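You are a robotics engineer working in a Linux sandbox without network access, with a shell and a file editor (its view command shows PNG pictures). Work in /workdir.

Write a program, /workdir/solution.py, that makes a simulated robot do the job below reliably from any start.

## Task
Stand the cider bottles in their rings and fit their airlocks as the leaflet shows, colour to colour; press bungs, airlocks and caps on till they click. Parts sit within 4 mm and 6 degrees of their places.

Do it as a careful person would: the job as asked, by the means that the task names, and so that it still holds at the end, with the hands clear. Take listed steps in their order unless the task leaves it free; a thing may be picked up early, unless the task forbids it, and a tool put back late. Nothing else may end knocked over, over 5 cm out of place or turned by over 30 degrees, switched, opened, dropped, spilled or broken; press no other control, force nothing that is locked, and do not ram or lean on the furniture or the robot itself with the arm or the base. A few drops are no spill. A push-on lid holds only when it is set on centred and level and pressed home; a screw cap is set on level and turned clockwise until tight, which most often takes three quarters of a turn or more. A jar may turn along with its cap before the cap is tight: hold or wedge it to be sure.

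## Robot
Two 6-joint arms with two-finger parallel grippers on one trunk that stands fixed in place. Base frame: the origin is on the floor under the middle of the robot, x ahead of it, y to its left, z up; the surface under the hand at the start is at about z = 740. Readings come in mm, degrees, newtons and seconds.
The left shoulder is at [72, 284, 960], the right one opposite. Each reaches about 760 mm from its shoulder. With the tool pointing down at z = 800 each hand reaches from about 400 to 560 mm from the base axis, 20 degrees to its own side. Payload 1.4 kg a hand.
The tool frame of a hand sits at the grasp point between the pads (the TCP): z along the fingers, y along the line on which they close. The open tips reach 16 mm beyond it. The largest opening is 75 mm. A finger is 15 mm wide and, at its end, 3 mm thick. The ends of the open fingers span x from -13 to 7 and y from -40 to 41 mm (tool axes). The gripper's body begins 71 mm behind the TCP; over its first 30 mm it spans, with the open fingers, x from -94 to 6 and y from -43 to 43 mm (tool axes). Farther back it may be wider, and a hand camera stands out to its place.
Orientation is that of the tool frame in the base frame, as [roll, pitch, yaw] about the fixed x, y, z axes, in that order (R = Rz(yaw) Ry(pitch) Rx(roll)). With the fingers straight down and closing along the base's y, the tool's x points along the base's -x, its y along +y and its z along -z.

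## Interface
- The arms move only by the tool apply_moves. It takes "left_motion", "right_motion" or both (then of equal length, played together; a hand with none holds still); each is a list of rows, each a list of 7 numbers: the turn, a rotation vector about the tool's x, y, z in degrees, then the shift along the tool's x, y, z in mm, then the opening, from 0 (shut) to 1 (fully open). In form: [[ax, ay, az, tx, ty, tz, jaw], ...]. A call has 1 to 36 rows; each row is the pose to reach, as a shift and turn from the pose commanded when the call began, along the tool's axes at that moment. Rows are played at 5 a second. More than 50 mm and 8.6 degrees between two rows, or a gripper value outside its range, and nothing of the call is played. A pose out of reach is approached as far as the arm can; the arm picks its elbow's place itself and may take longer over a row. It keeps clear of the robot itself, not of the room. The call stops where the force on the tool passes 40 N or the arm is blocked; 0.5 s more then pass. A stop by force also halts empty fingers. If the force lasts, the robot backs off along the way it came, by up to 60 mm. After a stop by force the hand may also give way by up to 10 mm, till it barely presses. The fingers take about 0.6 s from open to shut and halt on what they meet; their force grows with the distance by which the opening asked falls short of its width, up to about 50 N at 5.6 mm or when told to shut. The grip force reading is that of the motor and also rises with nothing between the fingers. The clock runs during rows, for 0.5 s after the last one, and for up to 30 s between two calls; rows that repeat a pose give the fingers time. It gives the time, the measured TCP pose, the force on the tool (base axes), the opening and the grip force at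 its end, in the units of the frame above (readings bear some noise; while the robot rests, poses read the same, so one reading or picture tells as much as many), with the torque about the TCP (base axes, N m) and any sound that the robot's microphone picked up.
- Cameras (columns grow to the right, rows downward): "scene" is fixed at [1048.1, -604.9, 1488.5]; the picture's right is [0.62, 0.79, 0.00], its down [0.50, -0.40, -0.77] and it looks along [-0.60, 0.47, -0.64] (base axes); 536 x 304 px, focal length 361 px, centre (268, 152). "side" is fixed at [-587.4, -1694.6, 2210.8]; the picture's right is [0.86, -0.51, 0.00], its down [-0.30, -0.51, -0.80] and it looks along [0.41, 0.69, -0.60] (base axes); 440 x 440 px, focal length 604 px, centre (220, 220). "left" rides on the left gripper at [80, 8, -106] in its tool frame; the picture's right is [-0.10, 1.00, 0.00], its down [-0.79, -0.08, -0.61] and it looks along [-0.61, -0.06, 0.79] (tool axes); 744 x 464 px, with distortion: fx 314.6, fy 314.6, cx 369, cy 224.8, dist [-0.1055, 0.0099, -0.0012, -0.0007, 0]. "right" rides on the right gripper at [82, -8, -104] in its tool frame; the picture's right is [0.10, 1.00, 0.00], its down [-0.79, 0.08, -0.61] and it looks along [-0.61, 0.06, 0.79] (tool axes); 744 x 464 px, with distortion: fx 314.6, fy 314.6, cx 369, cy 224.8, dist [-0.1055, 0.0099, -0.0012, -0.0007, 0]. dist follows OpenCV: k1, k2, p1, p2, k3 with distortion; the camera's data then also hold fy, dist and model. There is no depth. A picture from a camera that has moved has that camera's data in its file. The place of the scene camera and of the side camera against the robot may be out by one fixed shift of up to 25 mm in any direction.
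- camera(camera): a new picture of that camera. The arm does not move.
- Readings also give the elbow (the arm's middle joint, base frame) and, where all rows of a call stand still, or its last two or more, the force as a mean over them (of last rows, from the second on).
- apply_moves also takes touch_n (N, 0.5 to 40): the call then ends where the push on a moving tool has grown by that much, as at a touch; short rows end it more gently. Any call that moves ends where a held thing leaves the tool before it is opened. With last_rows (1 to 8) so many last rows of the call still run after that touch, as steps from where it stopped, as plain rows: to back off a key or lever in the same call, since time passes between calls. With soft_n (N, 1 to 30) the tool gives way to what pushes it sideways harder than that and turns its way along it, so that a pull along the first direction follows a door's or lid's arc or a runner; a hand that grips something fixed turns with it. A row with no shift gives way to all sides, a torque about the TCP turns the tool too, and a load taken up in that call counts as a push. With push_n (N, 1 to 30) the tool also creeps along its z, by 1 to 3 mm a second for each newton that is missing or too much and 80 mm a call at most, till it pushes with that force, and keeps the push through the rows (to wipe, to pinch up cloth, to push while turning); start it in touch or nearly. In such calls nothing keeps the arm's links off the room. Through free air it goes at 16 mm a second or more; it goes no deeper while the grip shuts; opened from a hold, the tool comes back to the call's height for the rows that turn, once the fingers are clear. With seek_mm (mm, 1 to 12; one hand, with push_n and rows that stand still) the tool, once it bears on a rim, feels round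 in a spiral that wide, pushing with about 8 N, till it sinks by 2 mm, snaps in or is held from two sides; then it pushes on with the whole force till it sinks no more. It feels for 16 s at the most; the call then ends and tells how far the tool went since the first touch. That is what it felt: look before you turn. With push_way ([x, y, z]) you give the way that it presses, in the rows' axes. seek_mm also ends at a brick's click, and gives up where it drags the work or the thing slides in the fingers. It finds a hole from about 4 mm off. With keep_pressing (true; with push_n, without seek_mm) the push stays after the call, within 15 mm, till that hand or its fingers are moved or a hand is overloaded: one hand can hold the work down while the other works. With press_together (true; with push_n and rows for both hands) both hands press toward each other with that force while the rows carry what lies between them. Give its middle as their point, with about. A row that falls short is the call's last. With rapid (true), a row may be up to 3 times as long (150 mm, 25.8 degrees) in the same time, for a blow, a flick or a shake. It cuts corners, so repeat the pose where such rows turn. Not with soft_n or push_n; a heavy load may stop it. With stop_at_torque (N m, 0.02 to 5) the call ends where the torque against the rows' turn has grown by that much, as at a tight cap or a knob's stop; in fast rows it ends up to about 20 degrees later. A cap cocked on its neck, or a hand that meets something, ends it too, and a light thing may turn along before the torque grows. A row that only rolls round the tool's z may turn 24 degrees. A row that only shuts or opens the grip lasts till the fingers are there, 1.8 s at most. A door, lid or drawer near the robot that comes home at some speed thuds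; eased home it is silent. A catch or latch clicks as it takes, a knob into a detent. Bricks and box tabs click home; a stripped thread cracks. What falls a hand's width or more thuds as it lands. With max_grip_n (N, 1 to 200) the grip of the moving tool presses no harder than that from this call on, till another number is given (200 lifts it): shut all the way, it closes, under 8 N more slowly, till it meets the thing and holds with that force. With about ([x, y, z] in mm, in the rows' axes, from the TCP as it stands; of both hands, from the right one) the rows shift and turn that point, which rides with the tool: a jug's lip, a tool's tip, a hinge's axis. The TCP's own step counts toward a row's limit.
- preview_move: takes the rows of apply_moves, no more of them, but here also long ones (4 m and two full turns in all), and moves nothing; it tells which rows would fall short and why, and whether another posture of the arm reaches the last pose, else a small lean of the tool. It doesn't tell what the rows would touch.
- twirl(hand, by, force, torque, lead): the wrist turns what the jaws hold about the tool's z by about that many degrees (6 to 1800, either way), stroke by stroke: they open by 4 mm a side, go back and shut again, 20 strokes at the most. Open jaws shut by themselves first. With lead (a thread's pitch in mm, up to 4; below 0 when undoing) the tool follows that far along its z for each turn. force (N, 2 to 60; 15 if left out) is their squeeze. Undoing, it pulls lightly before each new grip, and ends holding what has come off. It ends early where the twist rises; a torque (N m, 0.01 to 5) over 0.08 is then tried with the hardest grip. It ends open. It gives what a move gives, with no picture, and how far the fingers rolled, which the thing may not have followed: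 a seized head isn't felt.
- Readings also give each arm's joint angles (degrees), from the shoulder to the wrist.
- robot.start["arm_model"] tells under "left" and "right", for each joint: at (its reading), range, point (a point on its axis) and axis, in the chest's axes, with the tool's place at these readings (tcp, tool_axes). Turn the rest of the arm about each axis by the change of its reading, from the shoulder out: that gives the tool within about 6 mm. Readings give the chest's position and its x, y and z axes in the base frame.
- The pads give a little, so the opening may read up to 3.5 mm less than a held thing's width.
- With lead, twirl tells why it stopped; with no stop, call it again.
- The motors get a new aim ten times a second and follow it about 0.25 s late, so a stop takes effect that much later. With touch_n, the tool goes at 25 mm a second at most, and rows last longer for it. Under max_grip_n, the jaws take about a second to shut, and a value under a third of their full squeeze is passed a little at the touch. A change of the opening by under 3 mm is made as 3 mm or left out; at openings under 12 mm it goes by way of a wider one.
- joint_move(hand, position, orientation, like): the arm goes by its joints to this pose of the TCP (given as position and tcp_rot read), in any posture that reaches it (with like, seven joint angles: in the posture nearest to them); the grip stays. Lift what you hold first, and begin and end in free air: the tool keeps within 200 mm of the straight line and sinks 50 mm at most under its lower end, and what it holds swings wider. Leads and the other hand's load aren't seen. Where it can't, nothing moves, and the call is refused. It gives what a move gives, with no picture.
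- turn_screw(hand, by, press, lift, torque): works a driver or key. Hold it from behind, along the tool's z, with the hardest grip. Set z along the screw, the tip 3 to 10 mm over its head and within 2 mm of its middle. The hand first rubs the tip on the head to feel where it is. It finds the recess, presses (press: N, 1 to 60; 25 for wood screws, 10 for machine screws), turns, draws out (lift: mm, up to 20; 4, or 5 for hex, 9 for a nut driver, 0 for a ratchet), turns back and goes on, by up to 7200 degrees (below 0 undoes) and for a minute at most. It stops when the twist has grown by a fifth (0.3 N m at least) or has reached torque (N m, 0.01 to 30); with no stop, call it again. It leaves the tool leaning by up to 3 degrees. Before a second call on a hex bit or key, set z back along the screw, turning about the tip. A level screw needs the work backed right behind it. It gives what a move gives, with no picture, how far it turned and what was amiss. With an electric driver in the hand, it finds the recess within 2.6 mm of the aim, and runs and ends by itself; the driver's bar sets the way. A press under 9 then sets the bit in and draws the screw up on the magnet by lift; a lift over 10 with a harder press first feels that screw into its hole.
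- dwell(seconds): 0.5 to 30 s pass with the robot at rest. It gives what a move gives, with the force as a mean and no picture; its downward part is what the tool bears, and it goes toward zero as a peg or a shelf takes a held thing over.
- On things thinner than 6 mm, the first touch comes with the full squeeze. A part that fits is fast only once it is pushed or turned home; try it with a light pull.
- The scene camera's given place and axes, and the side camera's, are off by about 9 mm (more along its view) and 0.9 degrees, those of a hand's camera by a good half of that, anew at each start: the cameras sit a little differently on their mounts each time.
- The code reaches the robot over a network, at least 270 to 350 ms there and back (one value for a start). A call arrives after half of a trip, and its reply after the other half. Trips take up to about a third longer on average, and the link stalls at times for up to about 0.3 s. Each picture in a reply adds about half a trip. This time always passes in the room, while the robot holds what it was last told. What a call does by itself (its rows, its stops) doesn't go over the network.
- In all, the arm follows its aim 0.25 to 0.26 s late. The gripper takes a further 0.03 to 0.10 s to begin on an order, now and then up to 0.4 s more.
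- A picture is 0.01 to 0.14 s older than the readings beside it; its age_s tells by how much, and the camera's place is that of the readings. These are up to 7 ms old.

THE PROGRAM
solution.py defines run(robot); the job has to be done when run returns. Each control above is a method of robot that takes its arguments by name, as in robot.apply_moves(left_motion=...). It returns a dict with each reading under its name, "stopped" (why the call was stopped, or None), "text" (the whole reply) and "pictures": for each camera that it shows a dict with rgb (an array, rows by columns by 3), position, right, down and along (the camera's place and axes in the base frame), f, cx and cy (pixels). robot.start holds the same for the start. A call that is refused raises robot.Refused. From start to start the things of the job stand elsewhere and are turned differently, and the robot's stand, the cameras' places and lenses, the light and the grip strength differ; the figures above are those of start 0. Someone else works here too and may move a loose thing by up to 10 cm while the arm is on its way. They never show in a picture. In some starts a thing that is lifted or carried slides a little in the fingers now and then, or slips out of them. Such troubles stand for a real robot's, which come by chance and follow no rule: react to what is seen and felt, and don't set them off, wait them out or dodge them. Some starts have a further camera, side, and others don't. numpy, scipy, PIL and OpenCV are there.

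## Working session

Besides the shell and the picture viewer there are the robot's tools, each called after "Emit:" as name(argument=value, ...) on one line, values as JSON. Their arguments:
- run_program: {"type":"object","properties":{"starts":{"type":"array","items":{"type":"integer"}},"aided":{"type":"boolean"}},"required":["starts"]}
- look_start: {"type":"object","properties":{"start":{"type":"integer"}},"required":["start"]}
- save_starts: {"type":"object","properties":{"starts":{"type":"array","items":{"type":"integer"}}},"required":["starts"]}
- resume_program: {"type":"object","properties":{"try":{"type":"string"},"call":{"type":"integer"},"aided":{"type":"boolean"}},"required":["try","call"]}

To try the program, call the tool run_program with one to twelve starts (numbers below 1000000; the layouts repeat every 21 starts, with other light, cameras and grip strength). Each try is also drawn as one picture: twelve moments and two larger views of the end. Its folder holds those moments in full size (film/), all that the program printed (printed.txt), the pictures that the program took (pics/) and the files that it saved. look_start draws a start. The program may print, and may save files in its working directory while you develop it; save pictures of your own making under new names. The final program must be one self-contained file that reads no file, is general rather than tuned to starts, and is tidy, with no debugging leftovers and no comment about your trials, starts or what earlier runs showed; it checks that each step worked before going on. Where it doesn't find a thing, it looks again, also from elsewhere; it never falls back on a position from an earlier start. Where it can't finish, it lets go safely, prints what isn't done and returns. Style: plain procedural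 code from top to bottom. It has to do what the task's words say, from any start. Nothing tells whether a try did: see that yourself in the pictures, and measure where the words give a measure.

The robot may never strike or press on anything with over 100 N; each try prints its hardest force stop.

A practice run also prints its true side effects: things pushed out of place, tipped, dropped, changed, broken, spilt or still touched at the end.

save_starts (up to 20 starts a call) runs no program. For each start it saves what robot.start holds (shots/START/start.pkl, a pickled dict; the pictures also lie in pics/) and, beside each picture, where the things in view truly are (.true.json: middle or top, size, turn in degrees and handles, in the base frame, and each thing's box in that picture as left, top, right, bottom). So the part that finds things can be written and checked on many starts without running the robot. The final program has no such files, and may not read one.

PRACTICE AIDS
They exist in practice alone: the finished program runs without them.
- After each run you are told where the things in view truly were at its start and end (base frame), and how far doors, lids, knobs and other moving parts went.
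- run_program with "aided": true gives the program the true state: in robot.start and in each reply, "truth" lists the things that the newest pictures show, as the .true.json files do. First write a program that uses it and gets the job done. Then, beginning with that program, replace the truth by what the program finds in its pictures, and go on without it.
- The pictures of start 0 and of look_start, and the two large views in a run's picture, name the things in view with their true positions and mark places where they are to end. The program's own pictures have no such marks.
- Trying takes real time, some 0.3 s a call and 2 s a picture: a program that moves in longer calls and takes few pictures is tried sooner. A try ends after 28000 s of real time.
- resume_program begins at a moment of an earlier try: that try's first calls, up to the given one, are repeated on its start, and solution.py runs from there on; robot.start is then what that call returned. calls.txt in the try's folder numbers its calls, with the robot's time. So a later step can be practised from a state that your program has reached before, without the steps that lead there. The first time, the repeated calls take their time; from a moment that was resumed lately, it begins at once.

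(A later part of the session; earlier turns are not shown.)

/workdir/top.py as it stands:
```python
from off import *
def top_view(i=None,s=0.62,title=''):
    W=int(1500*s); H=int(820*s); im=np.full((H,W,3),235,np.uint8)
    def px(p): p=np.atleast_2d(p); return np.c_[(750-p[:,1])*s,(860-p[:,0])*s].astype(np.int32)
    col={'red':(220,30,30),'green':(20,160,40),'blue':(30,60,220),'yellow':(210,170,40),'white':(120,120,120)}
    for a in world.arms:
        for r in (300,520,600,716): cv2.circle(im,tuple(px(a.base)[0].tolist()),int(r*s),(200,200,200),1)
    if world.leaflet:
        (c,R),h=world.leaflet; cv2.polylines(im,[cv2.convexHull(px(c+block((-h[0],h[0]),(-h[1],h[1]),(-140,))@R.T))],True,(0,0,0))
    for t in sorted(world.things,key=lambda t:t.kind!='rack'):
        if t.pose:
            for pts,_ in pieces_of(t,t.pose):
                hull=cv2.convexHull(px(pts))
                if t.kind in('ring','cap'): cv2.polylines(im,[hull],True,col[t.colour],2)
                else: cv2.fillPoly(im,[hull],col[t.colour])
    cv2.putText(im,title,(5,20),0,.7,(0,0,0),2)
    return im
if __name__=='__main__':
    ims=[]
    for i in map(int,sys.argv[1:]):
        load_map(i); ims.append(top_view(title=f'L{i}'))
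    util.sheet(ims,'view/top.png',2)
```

```bash
cd /workdir && cat src/1_model.py; cat t44.py t49.py t55.py synth.py
```

```text
"""Stand the cider bottles in their rings and fit bungs, airlocks, floats and caps to them.

The hand cameras match outlines of known shapes; one Kalman filter keeps the poses of all things
together with the errors of both arms and cameras.  Units: mm, degrees, newtons; base frame.
"""
import cv2
import numpy as np

X, Y, Z = np.eye(3)
TABLE = 740.0
TRAY = TABLE + 20
COLOURS = ("red", "green", "blue")
HUES = (None, *COLOURS, "yellow", "white")
STEPS = ("bottle", "bung", "airlock", "float", "cap")


class Record:
    """A plain bundle of named values."""

    def __init__(self, **values):
        vars(self).update(values)


class Setback(Exception):
    """A step did not work; the message says how."""


world = Record()


# ---------------------------------------------------------------- geometry

def turn(vector):
    """Rotation matrix of a rotation vector."""
    return cv2.Rodrigues(np.radians(np.asarray(vector, float)))[0]


def angles(R):
    """Rotation vector of a rotation matrix."""
    return np.degrees(cv2.Rodrigues(np.ascontiguousarray(R))[0].ravel())


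def norm(v):
    return np.sqrt((v * v).sum(-1))


def unit(v):
    return v / (norm(v)[..., None] + 1e-12)


def heading(v):
    return np.degrees(np.arctan2(v[..., 1], v[..., 0]))


def level(angle):
    """Horizontal unit vector(s) with this heading."""
    a = np.radians(angle)
    return np.stack([np.cos(a), np.sin(a), 0 * a], -1)


def wrap(angle):
    return (angle + 180) % 360 - 180


def between(a, b):
    return np.degrees(np.arccos(np.clip(unit(a) @ unit(b), -1, 1)))


def aligning(a, b):
    """The least rotation that takes direction a to direction b."""
    return turn(unit(np.cross(a, b)) * between(a, b))


def compose(a, b):
    """Pose b, given in the frame of pose a, in a's parent frame; a pose is (position, rotation)."""
    return a[0] + a[1] @ b[0], a[1] @ b[1]


def invert(a):
    return -a[1].T @ a[0], a[1].T


def aimed(azimuth, tilt, bank=0.0):
    """Tool rotation(s): the fingers lean from straight down towards the azimuth; the jaws' line rises by the bank."""
    t, b = np.radians(tilt)[..., None], np.radians(bank)[..., None]
    ahead, left = level(azimuth), level(azimuth + 90)
    along = ahead * np.sin(t) + (left * np.sin(b) - Z * np.cos(b)) * np.cos(t)
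    across = left * np.cos(b) + Z * np.sin(b) + 0 * t
    return np.stack([np.cross(across, along), across, along], -1)


def is_standing(pose):
    return abs(pose[1][2, 2]) > 0.75


def leaning(yaw, lean):
    """Rotation of a thing that leans back so far that its foot swings towards this heading."""
    return turn(Z * yaw) @ turn(Y * -lean)


# ---------------------------------------------------------------- arm

LINKS = np.array([[20, 0, 0], [0, 0, 264], [-60, 0, 245], [0, 0, 74], [0, 0, 0], [44, 0, 166.3]])
AXES = np.array([Z, Y, Y, Y, X, Z])
# The elbow is kept so far from straight that it can't snap through to the other side.
LIMITS = np.array([[-140, -85, 26, -85, -85, -115], [140, 115, 170, 85, 85, 115]])
MASSES = ((1.4, 1, 0.5), (1.0, 2, 0.5), (0.45, 2, 1), (0.4, 3, 1), (0.9, 5, 0.4))  # kg, link, share of it
COMPLIANCE = np.array([0.15, 0.15, 0.16, 3.8, 3.8, 3.8])  # degrees per N m

# An arm's errors: joint offsets, passing joint play, sag per N m, shift and turn of its foot and of
# its camera, and the bias of edges in its pictures (px).
OFFSET, PLAY, SAG, FOOT, MOUNT = (slice(k, k + 6) for k in range(0, 30, 6))
BIAS, ERRORS = 30, 31
ERROR_MEAN = np.r_[0, 0.6, -1.3, 1.1, 0, 0, np.zeros(6), 0, 0.04, 0.06, 0.15, 0.4, 0,
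                   0.5, 0.5, -5, -0.15, -0.85, 0, np.zeros(7)]
ERROR_SIGMA = np.r_[0.6, 0.7, 1.0, 2.8, 1.5, 2.5, 0.16, 0.1, 0.1, 0.15, 0.2, 0.2, 0, 0.04, 0.07, 0.25, 0.4, 0.1,
                    3, 3, 3.5, 0.3, 0.45, 0, 5.5, 5.5, 5.5, 0.4, 0.4, 0.4, 0.25]
HOME = np.array([0, 20, 80, 80, 0, 0.0])  # the posture round which the read position is about right


def chain(arm, q):
    """Joint origins (then the TCP), joint axes and the tool's rotation at joint angles q."""
    points, axes, R = [arm.base], [], np.eye(3)
    for angle, axis, link in zip(q, AXES, LINKS):
        axes.append(R @ axis)
        R = R @ turn(axis * angle)
        points.append(points[-1] + R @ link)
    return np.array(points), np.array(axes), R


def forward(arm, q):
    points, _, R = chain(arm, q)
    return points[-1], R


def inverse(arm, p, R):
    """Joint angles for tool pose(s); out of reach, the elbow's angle falls below its limit."""
    wrist = p - R @ LINKS[5] - arm.base
    yaw = heading(wrist)
    ahead, left = (np.einsum("...i,...ij->...j", level(yaw + a), R) for a in (0, 90))
    bend = np.arcsin(np.clip(-left[..., 2], -1, 1))
    pitch = np.arctan2(ahead[..., 2], R[..., 2, 2]) % (2 * np.pi)
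    roll = np.arctan2(left[..., 0], left[..., 1])
    out = norm(wrist[..., :2]) - LINKS[0, 0] - LINKS[3, 2] * np.sin(pitch)
    up = wrist[..., 2] - LINKS[3, 2] * np.cos(pitch)
    upper, fore = norm(LINKS[1]), norm(LINKS[2])
    fold = np.arccos(np.clip((out ** 2 + up ** 2 - upper ** 2 - fore ** 2) / (2 * upper * fore), -1, 1))
    shoulder = np.arctan2(out, up) - np.arctan2(fore * np.sin(fold), upper + fore * np.cos(fold))
    elbow = fold - np.arctan2(LINKS[2, 0], LINKS[2, 2])
    return np.degrees(np.stack([np.radians(yaw), shoulder, elbow, pitch - shoulder - elbow, bend, roll], -1))


def jacobian(arm, q, point):
    """Shift of a point on the tool (mm) and its turn (degrees) for each degree of each joint."""
    points, axes, _ = chain(arm, q)
    return np.hstack([np.radians(np.cross(axes, point - points[:6])), axes]).T


def weight_torques(arm, q):
    points, axes, _ = chain(arm, q)
    torques = np.zeros(6)
    for mass, link, share in MASSES:
        centre = points[link] + share * (points[link + 1] - points[link])
        lever = centre - points[:link + 1]
        torques[:link + 1] += mass * 0.00981 * (lever[:, 0] * axes[:link + 1, 1] - lever[:, 1] * axes[:link + 1, 0])
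    return torques


def joint_error(arm, q):
    """How far the joints truly stand from their readings q."""
    return arm.errors[OFFSET] + arm.errors[PLAY] + arm.errors[SAG] * weight_torques(arm, q)


def true_pose(arm, q):
    return compose(foot_error(arm), forward(arm, q + joint_error(arm, q)))


def foot_error(arm):
    R = turn(arm.errors[FOOT][3:])
    return arm.base + arm.errors[FOOT][:3] - R @ arm.base, R


# ---------------------------------------------------------------- shapes

def lathe(*profile):
    """Corner points of a convex piece with these (height, radius) rings."""
    return np.concatenate([r * level(np.arange(0, 360, 10.0)) + h * Z for h, r in profile])


def block(xs, ys, zs):
    return np.array([[x, y, z] for x in xs for y in ys for z in zs], float)


# Convex pieces from the foot up, each with whether it bears the thing's colour.
PIECES = {
    "ring": [(lathe((0, 37.5), (20, 37.5)), True)],
    "bottle": [(lathe((0, 31), (25, 33)), False), (lathe((25, 33.1), (85, 33.1)), True),
               (lathe((85, 33.1), (100, 33), (122, 16)), False), (lathe((122, 16), (145, 17)), False)],
    "bung": [(lathe((0, 10.4), (3.3, 11.7), (12, 11.9)), True), (lathe((12, 17), (25.2, 17), (26, 16.2)), True)],
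    "airlock": [(lathe((0, 2.8), (4, 4.3), (16, 4.4)), True), (lathe((16.2, 8.4), (30, 8.4)), True),
                (lathe((30.2, 12), (34.4, 17.1), (47, 17), (82, 16.9)), True)],
    "float": [(lathe((0, 11.2), (42, 11.1), (44, 9.7)), True)],
    "cap": [(lathe((0, 19.9), (12.5, 20), (14, 18.7)), True)],
    "rack": [(block((-90, 90), (-30, 30), (0, 29.9)), False), (block((-90, 90), (-30, 30), (30,)), True)],
}
# Cylinders (radius, from, to) that enclose each round thing.
CYLINDERS = {
    "ring": [(38, 0, 22)], "bottle": [(33, 0, 108), (25, 108, 118), (17, 118, 145)],
    "bung": [(11.5, 0, 12), (17, 12, 26)], "airlock": [(4.5, 0, 16), (8.5, 16, 30), (17, 30, 82)],
    "float": [(11, 0, 44)], "cap": [(20, 0, 14)],
}
LENGTH = {kind: pieces[-1][2] for kind, pieces in CYLINDERS.items()}
RADIUS = {kind: max(piece[0] for piece in pieces) for kind, pieces in CYLINDERS.items()}
FALLEN = {"bottle": (90,), "bung": (63, 90), "airlock": (90,), "float": (90,)}  # leans of things on their side
SEAT = {"bottle": 0, "bung": 133, "airlock": 143, "float": 177, "cap": 216}     # height of each foot in a stack


def resting(kind, spot, yaw, lean):
    """The pose in which a thing, leaning so, touches the ground with its middle over the spot."""
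    R = leaning(yaw, lean)
    lowest = min((points @ R[2]).min() for points, _ in PIECES[kind])
    return spot - R[:, 2] * [1, 1, 0] * LENGTH.get(kind, 0) / 2 - Z * lowest, R


# One finger in the tool frame, y from its pad: the outline near its tip, and its whole body.
FINGER_EDGE = np.array([[-25.9, 0, -10], [-6.15, 0, 14.8], [5.8, -0.2, 14], [5.8, 2.5, 14],
                        [5.8, 7.25, -12.7], [5.8, 16.55, -35]])
FINGER_BODY = np.vstack([FINGER_EDGE, block((6, -58), (0, 24), (-52, -70))])
PALM = block((6, -96), (-46, 46), (-68, -100))


def finger(points, width, side):
    return (points + Y * width / 2) * [1, side, 1]
from off import *
import top
def W(run,n):
    vars(world).update(pickle.load(open(f'/tmp/w_{run}_{n}.pkl','rb')))
if __name__=='__main__':
    ims=[]
    for a in sys.argv[1:]:
        run,n=a.split(':'); W(run,n); ims.append(top.top_view(title=a))
    util.sheet(ims,'view/top.png',2)
from t44 import *
for a in sys.argv[1:]:
    run,n,kind,col=a.split(':'); W(run,n); t=the(kind,col); t0=time.time()
    G=any_grasps(t,scene(t)); print(a,len(G),'%.1fs'%(time.time()-t0))
    for g in G[:4]: print('  ',g.arm.name,g.info.round(),'%.1f w%.0f'%(g.cost,g.width))
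    t0=time.time(); w=towing(t,scene(t)); print('  tow',w and (place_of(w[0],w[1]).round(),(w[1][0]+14*w[1][1][:,2]-middle_of(t)).round(),w[2].round()),'%.1fs'%(time.time()-t0))
from t44 import *
run,n,kind,col=sys.argv[1].split(':'); W(run,n); t=the(kind,col)
print(t.pose[0].round(1),t.pose[1][:,2].round(2),the('rack','yellow').pose[0].round(1))
others=sorted((o for o in loose_things() if o is not t and o.pose),key=lambda o:norm(middle_of(o)-middle_of(t)))[:7]
for wo in ([],others):
  for sh in (0,1,2,3,5,7):
    S=scene(t,*wo)
    for s in S:
        if len(s.half)==3 and s.half[0]==90: s.spare=-sh
    G=any_grasps(t,S); g=first_open(t,G,S)
    print(len(wo),sh,len(G),[(g.arm.name[0],g.info.round().tolist(),round(g.cost,1)) for g in G[:1]],g and g.info.round())
from off import *
L=pickle.load(open('/workdir/lay.pkl','rb'))
def synth(seed):
    rng=np.random.default_rng(seed)
    arms,things,cov,_=pickle.load(open(f'/workdir/maps/{rng.integers(21)}.pkl','rb'))
    _,P0,leaf=L[rng.integers(21)]
    pool={k:np.array([p[0]+p[1][:,2]*LENGTH.get(k,0)/2 for F,P,l in L for (kk,c,_),p in P.items() if kk==k]) for k in STEPS}
    while True:
        S=[Record(pose=(np.array([0,0,TABLE]),turn(Z*90)),half=np.array(h),spare=8) for h in([150,47,20],[176,10,6])]; M=[]; out=[]
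        rack=P0[('rack','yellow',15)]; S.append(Record(pose=compose(rack,(15*Z,np.eye(3))),half=np.array([90,30,15]),spare=0))
        for k,t in enumerate(things):
            if t.kind in('ring','rack'): out.append(P0[(t.kind,t.colour,k)]); continue
            while True:
                m=pool[t.kind][rng.integers(len(pool[t.kind]))]+rng.normal(0,22,3); m[2]=TABLE
                if (m[:2]<pool[t.kind].min(0)[:2]-5).any() or (m[:2]>pool[t.kind].max(0)[:2]+5).any(): continue
                pose=resting(t.kind,m,rng.uniform(0,360),90*(t.kind=='airlock')); B=balls_of(t.kind,pose)
                if gaps(B[:,:3],B[:,3],S).min()>7 and all(norm((m-x)[:2])>r+(60 if t.kind=='bottle' else 24) for x,r in M): break
            M.append((m,60 if t.kind=='bottle' else 24)); S+=solids_of(Record(kind=t.kind,stack=[t.kind]),0,pose); out.append(pose)
        stands=[(np.array([x,y,0.]),np.eye(3)) for x in(450,500,550) for y in range(-100,401,50)]
        if rng.random()<.12: stands=[(np.array([321+dx,461+dy,0.]),turn(Z*45)) for dx in(0,35) for dy in(0,-70,-140)]
        C=np.array([m for m,r in M]); ok=[]
        for F in stands:
            W=F[0]+C@F[1].T; d=np.min([norm((W-a.base)[:,:2]) for a in arms],axis=0)
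            if d.max()<705 and d.min()>200 and ((W[:,0]>240)|(abs(W[:,1])>600)).all(): ok.append((d.max()+rng.uniform(0,60)+15*(F[0][0]!=500),F))
        if ok: break
    F=min(ok,key=lambda o:o[0])[1]
    for t,p in zip(things,out): t.pose=compose(F,p)
    return arms,things,cov,(compose(F,leaf[0]),leaf[1])
```

```bash
cd /workdir && ls /tmp/w_mock_*; python t44.py mock:138 mock:135; python t55.py mock:135:bung:red
```

```text
/tmp/w_mock_135.pkl
/tmp/w_mock_138.pkl
[ 684.3 -141.3  740. ] [0. 0. 1.] [ 560.3 -349.7  740. ]
0 0 0 [] None
0 1 0 [] None
0 2 0 [] None
0 3 0 [] None
0 5 0 [] None
0 7 0 [] None
7 0 0 [] None
7 1 0 [] None
7 2 0 [] None
7 3 0 [] None
7 5 0 [] None
7 7 0 [] None
```

View /workdir/view/top.png

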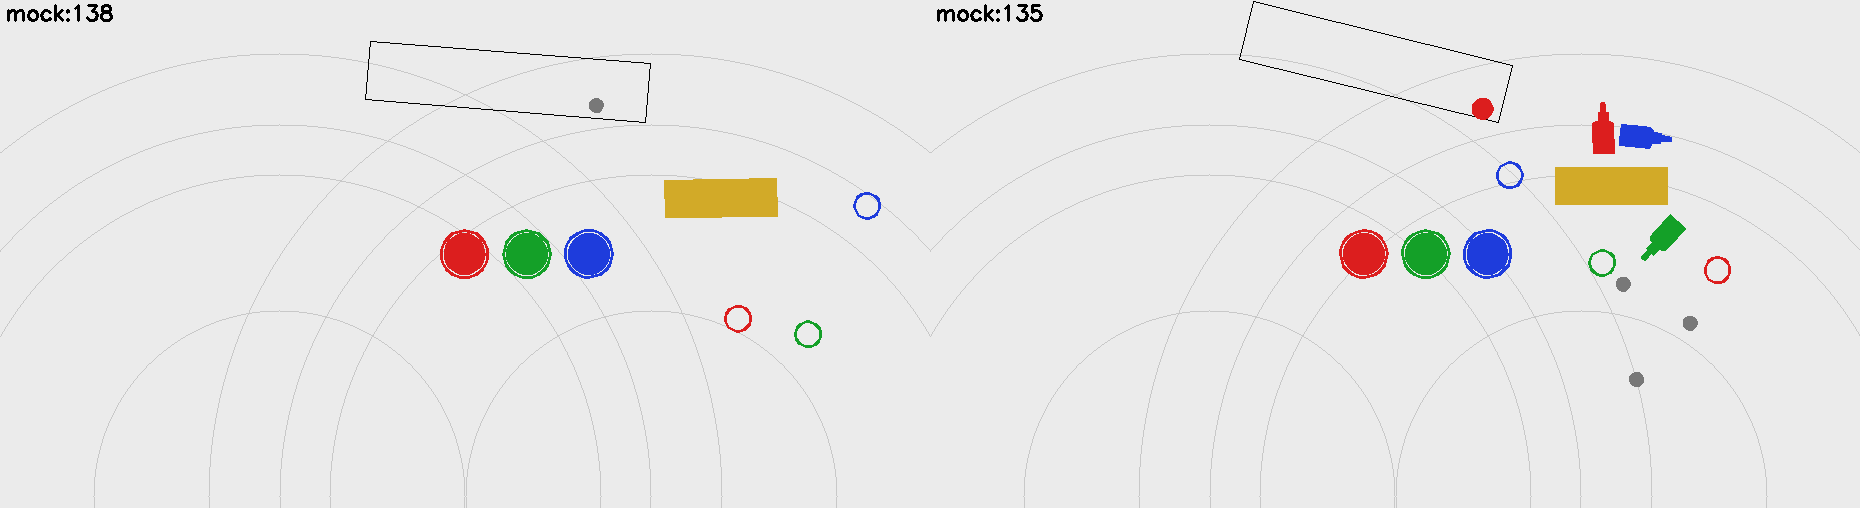

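```bash
cd /workdir && cat src/2_see.py
```

```text
# ---------------------------------------------------------------- the filter

def new_world(robot):
    """Set up both arms and all things of the job, none of them found yet."""
    world.robot, world.clicks, world.leaflet, world.table = robot, 0, None, None
    world.arms = [Record(name=name, base=np.array([60, side * 300, 960.0]), side=side, slot=k * ERRORS,
                         errors=ERROR_MEAN.copy(), last_q=None, trim=np.zeros(6), jaw=1.0, load=None, burden=0.0,
                         parked=False)
                  for k, (name, side) in enumerate((("left", 1), ("right", -1)))]
    names = [(kind, colour) for kind in ("ring", "bottle", "bung", "cap", "airlock") for colour in COLOURS]
    names += [("rack", "yellow")] + [("float", "white")] * 3
    world.things = [Record(kind=kind, colour=colour, slot=2 * ERRORS + 6 * k, pose=None, holder=None, squash=0.0,
                           stack=[kind], seat=None, fitted=False, failures=0, laid_ready=False, seen=None,
                           last_seen=None, lost=False, ends_known=True, safe_at=0 * X, nudge=0.0)
                    for k, (kind, colour) in enumerate(names)]
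    world.cov = np.zeros((2 * ERRORS + 6 * len(names),) * 2)
    take_readings(robot.start)
    for arm in world.arms:
        root = np.eye(ERRORS)
        root[FOOT, OFFSET][:3] = -jacobian(arm, HOME, forward(arm, HOME)[0])[:3]
        own = slice(arm.slot, arm.slot + ERRORS)
        world.cov[own, own] = root * ERROR_SIGMA ** 2 @ root.T
        arm.command = read_joints(arm)
        arm.mount = compose(invert(arm.reading), given_pose(robot.start["pictures"][arm.name]))


def the(kind, colour):
    return next(t for t in world.things if t.kind == kind and t.colour == colour)


def slots(thing):
    return slice(thing.slot, thing.slot + 6)


def assume(thing, pose, sigma, holder=None):
    """Forget what was known of a thing's pose and start from this one."""
    thing.pose, thing.holder = pose, holder
    world.cov[slots(thing), :] = world.cov[:, slots(thing)] = 0
    loosen(thing, sigma)


def loosen(thing, sigma):
    """Allow that a thing has shifted and turned: about the TCP if held, about its middle if it lies."""
    root = np.eye(6)
    if thing.holder or not is_standing(thing.pose):
        root[:3, 3:] = np.radians(np.cross(np.eye(3), thing.pose[0] - (0 if thing.holder else middle_of(thing))).T)
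    world.cov[slots(thing), slots(thing)] += root * np.square(sigma, dtype=float) @ root.T


def let_play(arm, q):
    """Joint play is forgotten as the joints travel."""
    if arm.last_q is not None:
        keep = np.exp(-np.abs(q - arm.last_q).max() / 25 - 0.1)
        play = np.arange(ERRORS)[PLAY] + arm.slot
        arm.errors[PLAY] *= keep
        world.cov[play, :] *= keep
        world.cov[:, play] *= keep
        world.cov[play, play] += (1 - keep ** 2) * ERROR_SIGMA[PLAY] ** 2
    arm.last_q = q


def sensitivity(view, thing, pose):
    """How the thing's pose against the camera, and the edge bias, depend on the filter's state."""
    A = np.zeros((11, len(world.cov)))
    own = A[:, view.arm.slot:view.arm.slot + ERRORS]
    R = view.tool[1]
    own[:3, MOUNT] = np.hstack([-R, -np.radians(np.cross(R.T, pose[0] - view.camera[0]).T)])
    own[3:6, MOUNT] = np.hstack([0 * R, -R])
    own[6, BIAS] = 1
    if thing.holder:
        A[:6, slots(thing)] = np.kron(np.eye(2), R)
    else:
        own[:6, OFFSET] = own[:6, PLAY] = -jacobian(view.arm, view.q, pose[0])
        own[:6, SAG] = own[:6, OFFSET] * weight_torques(view.arm, view.q)
        own[:6, FOOT] = -np.eye(6)
        own[:3, FOOT][:, 3:] = -np.radians(np.cross(np.eye(3), pose[0] - view.arm.base).T)
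        A[:6, slots(thing)] = np.eye(6)
    return A


def correct(step):
    for arm in world.arms:
        arm.errors += step[arm.slot:arm.slot + ERRORS]
    for thing in world.things:
        if thing.pose:
            thing.pose = moved(thing.pose, step[slots(thing)])


def moved(pose, twist):
    return pose[0] + twist[:3], turn(twist[3:6]) @ pose[1]


def absorb(view, match):
    """Take a match into the filter."""
    gain = world.cov @ match.A.T
    correct(gain @ match.pull)
    world.cov -= gain @ match.weight @ gain.T
    world.cov = (world.cov + world.cov.T) / 2
    place_camera(view)


# ---------------------------------------------------------------- pictures

FAR = 60000  # the distance noted at pixels that show no known thing


def take_readings(reply):
    for arm in world.arms:
        roll, pitch, yaw = reply[arm.name + "_tcp_rot"]
        arm.reading = np.array(reply[arm.name + "_position"], float), turn(Z * yaw) @ turn(Y * pitch) @ turn(X * roll)
        arm.width = reply[arm.name + "_gripper_width"]


def read_joints(arm):
    return inverse(arm, *arm.reading)


def given_pose(picture):
    u, _, vt = np.linalg.svd(np.array([picture["right"], picture["down"], picture["along"]], float).T)
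    return np.array(picture["position"], float), u @ vt


def packed(field):
    """A field of values from -1 to 1 as bytes."""
    return np.clip(128.5 + 128 * field, 0, 255).astype(np.uint8)


def unpacked(values):
    return values.astype(np.float32) / 128 - 1


def make_view(arm, picture):
    """A picture with its camera and its colour fields; the camera's given place renews the arm's reading."""
    arm.reading = compose(given_pose(picture), invert(arm.mount))
    rgb = cv2.GaussianBlur(picture["rgb"].astype(np.float32), (0, 0), 0.6)
    view = Record(arm=arm, lens=dict(picture, rgb=None), rgb=np.rint(rgb).astype(np.uint8), q=read_joints(arm),
                  width=arm.width)
    r, g, b = cv2.split(cv2.GaussianBlur(rgb, (0, 0), 0.6))
    scale = np.maximum(np.maximum(r, g), b) + 20
    tints = {"red": r - g - 1.2 * np.maximum(g - b, 0), "green": g - np.maximum(r, b),
             "blue": b - np.maximum(r, 0.5 * (r + g)), "yellow": g - b - np.maximum(r - g, 0)}
    view.tints = {colour: packed(tint / scale - np.median((tint / scale)[:200:4, ::4]))
                  for colour, tint in tints.items()}
    view.tints["dark"] = packed(1 - np.log(scale) / 3)
    place_camera(view)
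    return view


def place_camera(view):
    view.tool = true_pose(view.arm, view.q)
    view.camera = compose(view.tool, moved(view.arm.mount, view.arm.errors[MOUNT]))


def project(view, points):
    local = (points - view.camera[0]) @ view.camera[1]
    depth = np.maximum(local[..., 2], 1)
    x, y = local[..., 0] / depth, local[..., 1] / depth
    k1, k2, p1, p2, k3 = view.lens["dist"]
    r2 = np.minimum(x * x + y * y, 4)
    gain = 1 + r2 * (k1 + r2 * (k2 + r2 * k3))
    u = x * gain + 2 * p1 * x * y + p2 * (r2 + 2 * x * x)
    v = y * gain + 2 * p2 * x * y + p1 * (r2 + 2 * y * y)
    return np.stack([view.lens["f"] * u + view.lens["cx"], view.lens["fy"] * v + view.lens["cy"]], -1)


def cast(view, pixels, height):
    """The points at this height that these pixels show."""
    lens = view.lens
    K = np.array([[lens["f"], 0, lens["cx"]], [0, lens["fy"], lens["cy"]], [0, 0, 1]])
    flat = cv2.undistortPoints(np.reshape(pixels, (-1, 1, 2)).astype(float), K, np.array(lens["dist"], float))[:, 0]
    rays = np.c_[flat, np.ones(len(flat))] @ view.camera[1].T
    return view.camera[0] + rays * ((height - view.camera[0][2]) / np.minimum(rays[:, 2:], -1e-3))


def sample(image, pixels):
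    grid = pixels.reshape(len(pixels), -1, 2).astype(np.float32)
    values = cv2.remap(image, grid, None, cv2.INTER_LINEAR, borderMode=cv2.BORDER_REPLICATE)
    return values.reshape(pixels.shape[:-1] + image.shape[2:]).astype(np.float32)


def lookup(mask, pixels):
    u, v = np.rint(pixels).astype(int).T
    return mask[np.clip(v, 0, mask.shape[0] - 1), np.clip(u, 0, mask.shape[1] - 1)]


def in_front(view, points):
    return ((points - view.camera[0]) @ view.camera[1][:, 2]).min() > 10


def rim(view, points):
    """Points every few pixels round a convex piece's silhouette, and the way the silhouette runs."""
    local = (points - view.camera[0]) @ view.camera[1]
    flat = (local[:, :2] / np.maximum(local[:, 2:], 10) * view.lens["f"]).astype(np.float32)
    corners = cv2.convexHull(flat, returnPoints=False).ravel()
    corners = np.r_[corners, corners[0]]
    lengths = norm(np.diff(flat[corners], axis=0)) + 1e-6
    marks = np.r_[0, np.cumsum(lengths)]
    at = np.linspace(0, marks[-1], int(np.clip(marks[-1] / 3, 12, 90)), endpoint=False) + 1e-7
    k = np.searchsorted(marks, at) - 1
    runs = np.diff(points[corners], axis=0)[k]
    return points[corners][k] + runs * ((at - marks[k]) / lengths[k])[:, None], unit(runs)


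def paint(mask, view, points, value):
    cv2.fillPoly(mask, [np.clip(project(view, points) * 8, -3e4, 3e4).astype(np.int32)], value, shift=3)


def pose_in(view, thing):
    return compose(view.tool, thing.pose) if thing.holder else thing.pose


def pieces_of(thing, pose):
    """The convex pieces of a thing and of what is fitted to it; a held one is squashed between the jaws."""
    parts = [(kind, SEAT[kind] if k else 0) for k, kind in enumerate(thing.stack) if k == 0 or kind != "float"]
    R = pose[1] @ (np.eye(3) - thing.squash * np.outer(*thing.pose[1][[1, 1]])) if thing.holder else pose[1]
    return [(pose[0] + (points + Z * height) @ R.T, coloured)
            for kind, height in parts for points, coloured in PIECES[kind]]


def paint_thing(mask, view, thing):
    for points, _ in pieces_of(thing, pose_in(view, thing)):
        paint(mask, view, rim(view, points)[0], 1)


def mark_hidden(view):
    """Note what the palm hides, what the whole hand hides, and the foremost thing and colour at each pixel."""
    mask = np.ones(view.rgb.shape[:2], np.uint8)
    mask[1:-1, 1:-1] = 0
    grow = np.ones((9, 9), np.uint8)
    paint(mask, view, rim(view, view.tool[0] + PALM @ view.tool[1].T)[0], 1)
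    view.behind_palm = cv2.dilate(mask, grow)
    for side in (1, -1):
        paint(mask, view, rim(view, view.tool[0] + finger(FINGER_BODY, view.width, side) @ view.tool[1].T)[0], 1)
    if view.arm.load:
        paint_thing(mask, view, view.arm.load)
    view.behind_hand = cv2.dilate(mask, grow)
    view.nearest, view.owner, view.hue = np.full(mask.shape, FAR, np.uint16), np.zeros_like(mask), np.zeros_like(mask)
    pieces = [(FAR if thing.kind == "ring" else norm(points.mean(0) - view.camera[0]), points, coloured, thing)
              for thing in world.things if thing.pose and not thing.holder
              for points, coloured in pieces_of(thing, thing.pose)]
    for distance, points, coloured, thing in sorted(pieces, key=lambda piece: -piece[0]):
        if in_front(view, points):
            points = rim(view, points)[0]
            paint(view.nearest, view, points, distance)
            paint(view.owner, view, points, thing.slot)
            paint(view.hue, view, points, coloured * HUES.index(thing.colour))
    for thing in world.things:
        if thing.pose and thing.kind in ("ring", "rack") and view.camera[0][2] < TABLE + 250:
            mark_top(view, thing)


def mark_top(view, thing):
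    """Note how far off the top of a low, wide thing is at each pixel: it hides what lies beyond."""
    points = pieces_of(thing, thing.pose)[-1][0]
    top = points[points[:, 2] > points[:, 2].max() - 5]
    top = np.linspace(top, np.roll(top, 1, 0), 12).reshape(-1, 3) if thing.kind == "rack" else top
    top = top[(top - view.camera[0]) @ view.camera[1][:, 2] > 10]
    if len(top) > 3:
        region = np.zeros_like(view.owner)
        paint(region, view, rim(view, top)[0], 1)
        rows, columns = np.nonzero(cv2.dilate(region, np.ones((5, 5)))[::2, ::2])
        if len(rows):
            depth = np.full(region[::2, ::2].shape, FAR, np.float32)
            depth[rows, columns] = norm(cast(view, 2 * np.c_[columns, rows], top[:, 2].mean()) - view.camera[0])
            depth = cv2.resize(depth, region.shape[::-1], interpolation=cv2.INTER_NEAREST) + 4
            front = depth < view.nearest
            view.nearest[front], view.owner[front] = depth[front], thing.slot


def normals_at(view, points, runs):
    pixels = project(view, points)
    tangents = unit(project(view, points + 0.05 * runs) - pixels)
    return pixels, np.c_[tangents[:, 1], -tangents[:, 0]]


def outline(view, thing, pose, glare=False):
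    """The visible border of a thing's colour: points, pixels, outward normals, share in view, and a mask."""
    if thing.kind == "fingers":
        at = np.r_[np.linspace(0.2, 0.9, 8), 1.4, 1.6, 2.5, 2.5, np.linspace(3.15, 3.85, 8), np.linspace(4.2, 4.8, 6)]
        k = at.astype(int)
        runs = np.diff(FINGER_EDGE, axis=0)[k]
        edge = FINGER_EDGE[k] + runs * (at - k)[:, None]
        points = pose[0] + np.vstack([finger(edge, view.width, side) for side in (1, -1)]) @ pose[1].T
        runs = np.vstack([runs, runs * [-1, 1, -1]]) @ pose[1].T
        return Record(points=points, share=1.0, **dict(zip(("pixels", "normals"), normals_at(view, points, runs))))
    pieces = sorted(pieces_of(thing, pose), key=lambda piece: -norm(piece[0].mean(0) - view.camera[0]))
    if glare:
        pieces.append((pieces_of(thing, pose)[-1][0][-36:], False))
    ids, rims = np.zeros(view.rgb.shape[:2], np.uint8), []
    for k, (points, coloured) in enumerate(pieces, 1):
        points, runs = rim(view, points)
        paint(ids, view, points, k)
        rims.append((points, runs, np.full(len(points), k)))
    points, runs, own = map(np.concatenate, zip(*rims))
    pixels, normals = normals_at(view, points, runs)
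    coloured = np.array([False] + [piece[1] for piece in pieces])
    inside, outside = lookup(ids, pixels - 1.5 * normals), lookup(ids, pixels + 2 * normals)
    border = (inside == own) & (outside < own) & (coloured[own] != coloured[outside])
    shown = border & (lookup(view.behind_palm if thing.holder else view.behind_hand, pixels) == 0)
    covered = lookup(view.nearest, pixels) < norm(points - view.camera[0]) + 3
    shown &= ~covered | (lookup(view.owner, pixels) == thing.slot)
    normals[~coloured[own]] *= -1
    beside = pixels + 2.5 * normals
    shown &= (lookup(view.hue, beside) != HUES.index(thing.colour)) | (lookup(view.owner, beside) == thing.slot)
    return Record(points=points[shown], pixels=pixels[shown], normals=normals[shown],
                  share=shown.sum() / max(border.sum(), len(own) * 0.25), ids=ids, coloured=coloured)


def contrast(view, colour, inner, outer):
    """0 to 1: how much these pairs of pixels look like the inside and the outside of a thing."""
    if colour == "white":
        a, b = sample(view.rgb, inner), sample(view.rgb, outer)
        pale = np.clip((a.min(-1) / (a.max(-1) + 1) - 0.5) * 10, 0, 1)
        return pale * np.clip((norm(a - b) / (norm(b) + 60) - 0.015) / 0.06, 0, 1)
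    a, b = (unpacked(sample(view.tints[colour], pixels)) for pixels in (inner, outer))
    step = (a - b) / (0.15 + 0.3 * np.maximum(b, 0))
    return np.clip(step * (2 if colour == "yellow" else 1), 0, 1)


def best_shift(view, colour, line, reach):
    """The shift of an outline, within so many pixels, that lays it best on edges of this colour."""
    steps = np.linspace(-reach, reach, 2 * int(min(reach / 1.5, 20) + 1) + 1)
    shifts = np.stack(np.meshgrid(steps, steps), -1).reshape(-1, 2)
    every = len(line.pixels) // 50 + 1
    pixels, normals = line.pixels[::every] + shifts[:, None], line.normals[::every] * max(2, reach / 15)
    scores = contrast(view, colour, pixels - normals, pixels + normals).mean(1) - 0.03 * norm(shifts) / reach
    return shifts[scores.argmax()], scores.max()


def edge_offsets(view, colour, line, span):
    """For each outline point, how far along its normal the edge lies, and whether there is one."""
    at = np.arange(-span - 2, span + 2.01, 0.5)
    pixels = line.pixels[:, None] + at[:, None] * line.normals[:, None]
    rgb = sample(view.rgb, pixels)
    gate = contrast(view, colour, pixels[:, :-8], pixels[:, 8:])
    strength = gate * norm(rgb[:, 2:-6] - rgb[:, 6:-2]) / (1 + (at[4:-4] / span) ** 2)
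    k, rows = strength.argmax(1), np.arange(len(rgb))
    window = rgb[rows[:, None], k[:, None] + np.arange(9)]
    slope = np.maximum((np.diff(window, axis=1) * (window[:, -1] - window[:, 0])[:, None]).sum(-1), 0) ** 2 + 1e-6
    offsets = at[k + 4] + (slope * np.arange(-1.75, 2, 0.5)).sum(1) / slope.sum(1)
    return offsets, (gate[rows, k] > 0.45) & (np.abs(offsets) < span)


def fit(view, thing, reach=None):
    """Match a thing to a picture; seen at a glancing angle, the top of a bung or cap may be white with glare."""
    match, pose = fit_outline(view, thing, reach), pose_in(view, thing)
    if thing.kind in ("bung", "cap") and not (match and match.score > 0.9):
        if 0 < pose[1][:, 2] @ unit(view.camera[0] - compose(pose, (Z * LENGTH[thing.kind], np.eye(3)))[0]) < 0.55:
            matches = filter(None, (match, fit_outline(view, thing, reach, glare=True)))
            return max(matches, key=lambda m: m.score, default=None)
    return match


def fit_outline(view, thing, reach, glare=False):
    """Fit a thing's outline to the picture, starting from and held by what the filter knows.

    The unknowns are its shift and turn, the edge bias, this outline's own shift and bias, and its squash.
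    """
    start = pose_in(view, thing)
    line = outline(view, thing, start, glare)
    if len(line.points) < 10 or line.share < 0.25:
        return None
    A = sensitivity(view, thing, start)
    scale = view.lens["f"] / norm(line.points.mean(0) - view.camera[0])
    give = 0.3 * thing.squash if thing.holder else 0
    own = np.array([0.25, 0.25, 0.2 + 0.12 * scale]) + scale * {"ring": 1.0, "rack": 0.5}.get(thing.kind, 0)
    prior = A @ world.cov @ A.T + np.diag(np.r_[np.zeros(7), own, give] ** 2)
    bias, jaws = view.arm.errors[BIAS], view.tool[1][:, 1]
    twist, pose = np.zeros(11), start
    for span in (None, 4, 2.5, 2):
        slope = np.stack([((project(view, line.points + 0.05 * axis) - line.pixels) * line.normals).sum(1) / 0.05
                          for axis in (X, Y, Z)], 1)
        ones, spokes = np.ones(len(slope)), line.points - pose[0]
        J = np.c_[slope, np.radians(np.cross(spokes, slope)), ones, line.normals, ones, (spokes @ jaws) * (slope @ jaws)]
        if span is None:
            reach = reach or np.clip(3.5 * np.sqrt(np.percentile(((J @ prior) * J).sum(1), 80)), 3, 70)
            shift, quality = best_shift(view, thing.colour, line, reach)
            if quality < 0.3:
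                return None
            misses, weights = line.normals @ shift, ones / 4
        else:
            offsets, found = edge_offsets(view, thing.colour, line, span + (span == 4) * min(reach / 8, 3))
            misses = offsets - bias - J[:, 6:] @ twist[6:]
            weights = found / 0.25 * min(1, 60 / len(ones))
        target, trust = misses + J @ twist, weights
        for _ in range(4):
            info = J.T @ (J * trust[:, None])
            ease = np.linalg.inv(np.eye(11) + info @ prior)
            pull = ease @ (J.T @ (trust * target))
            misses = target - J @ prior @ pull
            trust = weights / (1 + (misses / ((span or 4) * 0.3)) ** 2)
        twist = prior @ pull
        pose = moved(start, twist)
        if span != 2:
            line = outline(view, thing, pose, glare)
            if len(line.points) < 10:
                return None
    good = found & (np.abs(misses) < 0.7 + 0.2 * scale)
    return Record(score=good.mean(), count=good.sum(), surprise=np.sqrt(max(pull @ twist, 0)), pose=pose, line=line,
                  A=A, pull=pull, weight=ease @ info, misses=misses, found=found)


def in_plain_view(view, thing, pose):
    """A mask of the pixels at which neither the hand nor a nearer thing would hide this thing."""
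    free = (view.behind_palm if thing.holder else view.behind_hand) == 0
    return free & ((view.nearest > norm(pose[0] - view.camera[0])) | (view.owner == thing.slot))


def looks_right(view, thing, match):
    """Whether a fitted outline is filled as this kind of thing would be."""
    if thing.colour != "white":
        floor, least, most = {"ring": (0.25, 0.15, 0.92), "bottle": (0.08, 0.55, 1)}.get(thing.kind, (0.08, 0.7, 1))
        region = match.line.coloured[match.line.ids] & in_plain_view(view, thing, match.pose)
        inside = unpacked(view.tints[thing.colour][region])
        if not len(inside) or not least <= (inside > floor).mean() <= most:
            return False
    return thing.holder is not None or ends_agree(view, thing, match.pose) >= 0


def shines_white(view, thing, match):
    """Whether a fitted outline is pale all over and, where the light falls on it, whiter than the table."""
    inside = view.rgb[(match.line.ids > 0) & in_plain_view(view, thing, match.pose)].astype(float)
    if not len(inside) or np.percentile(inside.min(1) / (inside.max(1) + 1), 25) < 0.68:
        return False
    lit = inside[inside[:, 2] >= np.percentile(inside[:, 2], 88)].mean(0)
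    return lit.min() > 0.82 * lit.max() and lit[2] > min(1.12 * np.median(view.rgb[:200:4, ::4, 2]), 245)


def ends_agree(view, thing, pose):
    """1 if a picture shows a thing's ends as they would be in this pose, -1 if it shows them otherwise, else 0."""
    kind, (p, R) = thing.kind, pose
    if is_fallen_bottle(thing, pose):
        return cider_agrees(view, thing, pose)
    for end, sign in ((LENGTH[kind], 1), (0, -1)) if kind in ("bung", "cap", "float") else ():
        radius = 9.8 if kind == "float" else 11.5 if end else 8.5
        pixels = project(view, p + (Z * end + np.vstack([0 * X, lathe((0, radius))])) @ R.T)
        facing = sign * R[:, 2] @ unit(view.camera[0] - p - end * R[:, 2]) > 0.4
        if facing and lookup(in_plain_view(view, thing, pose), pixels)[0]:
            light = sample(view.rgb, pixels).sum(1)
            hole = light[0] < (0.66 * np.percentile(light[1:], 70) if kind == "float" else 0.82 * np.median(light[1:]))
            hole |= kind == "bung" and unpacked(lookup(view.tints[thing.colour], pixels))[0] < 0.08
            return 1 if hole == (kind == "bung" or kind == "float" and not end) else -1
    return 0


def cider_agrees(view, bottle, pose):
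    """The same for a lying bottle: the cider shows further beyond the label at its foot than at its shoulder."""
    p, axis = pose[0], pose[1][:, 2]
    sight = unit(p + 55 * axis - view.camera[0])
    frame = np.array([unit(np.cross(axis, sight)), -sight, axis])
    pixels = [project(view, p + block((-24, -20, 20, 24), (0,), heights) @ frame)
              for heights in ((5, 8, 11), (105, 102, 99))]
    if abs(sight @ axis) > 0.3 or not lookup(in_plain_view(view, bottle, pose), np.vstack(pixels)).all():
        return 0
    red, _, blue = sample(view.rgb, np.array(pixels)).T
    foot, shoulder = np.median((red - blue) / (red + 20), axis=0)
    return -1 if shoulder > foot + 0.1 or foot < 0.3 else int(foot > shoulder + 0.1)


def calibrate_on_fingers(arm, views):
    """Find where the camera sits on the hand from the outline of the open fingers."""
    picture = dict(views[-1].lens, rgb=sum(view.rgb / np.float32(len(views)) for view in views))
    view = make_view(Record(**vars(arm)), picture)
    view.width = np.mean([view.width for view in views])
    fingers = Record(kind="fingers", colour="dark", pose=(0 * X, np.eye(3)), holder=arm, squash=0.0,
                     slot=len(world.cov) - 6)
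    for _ in range(2):
        match = fit(view, fingers, 45)
        if match:
            absorb(view, match)
```

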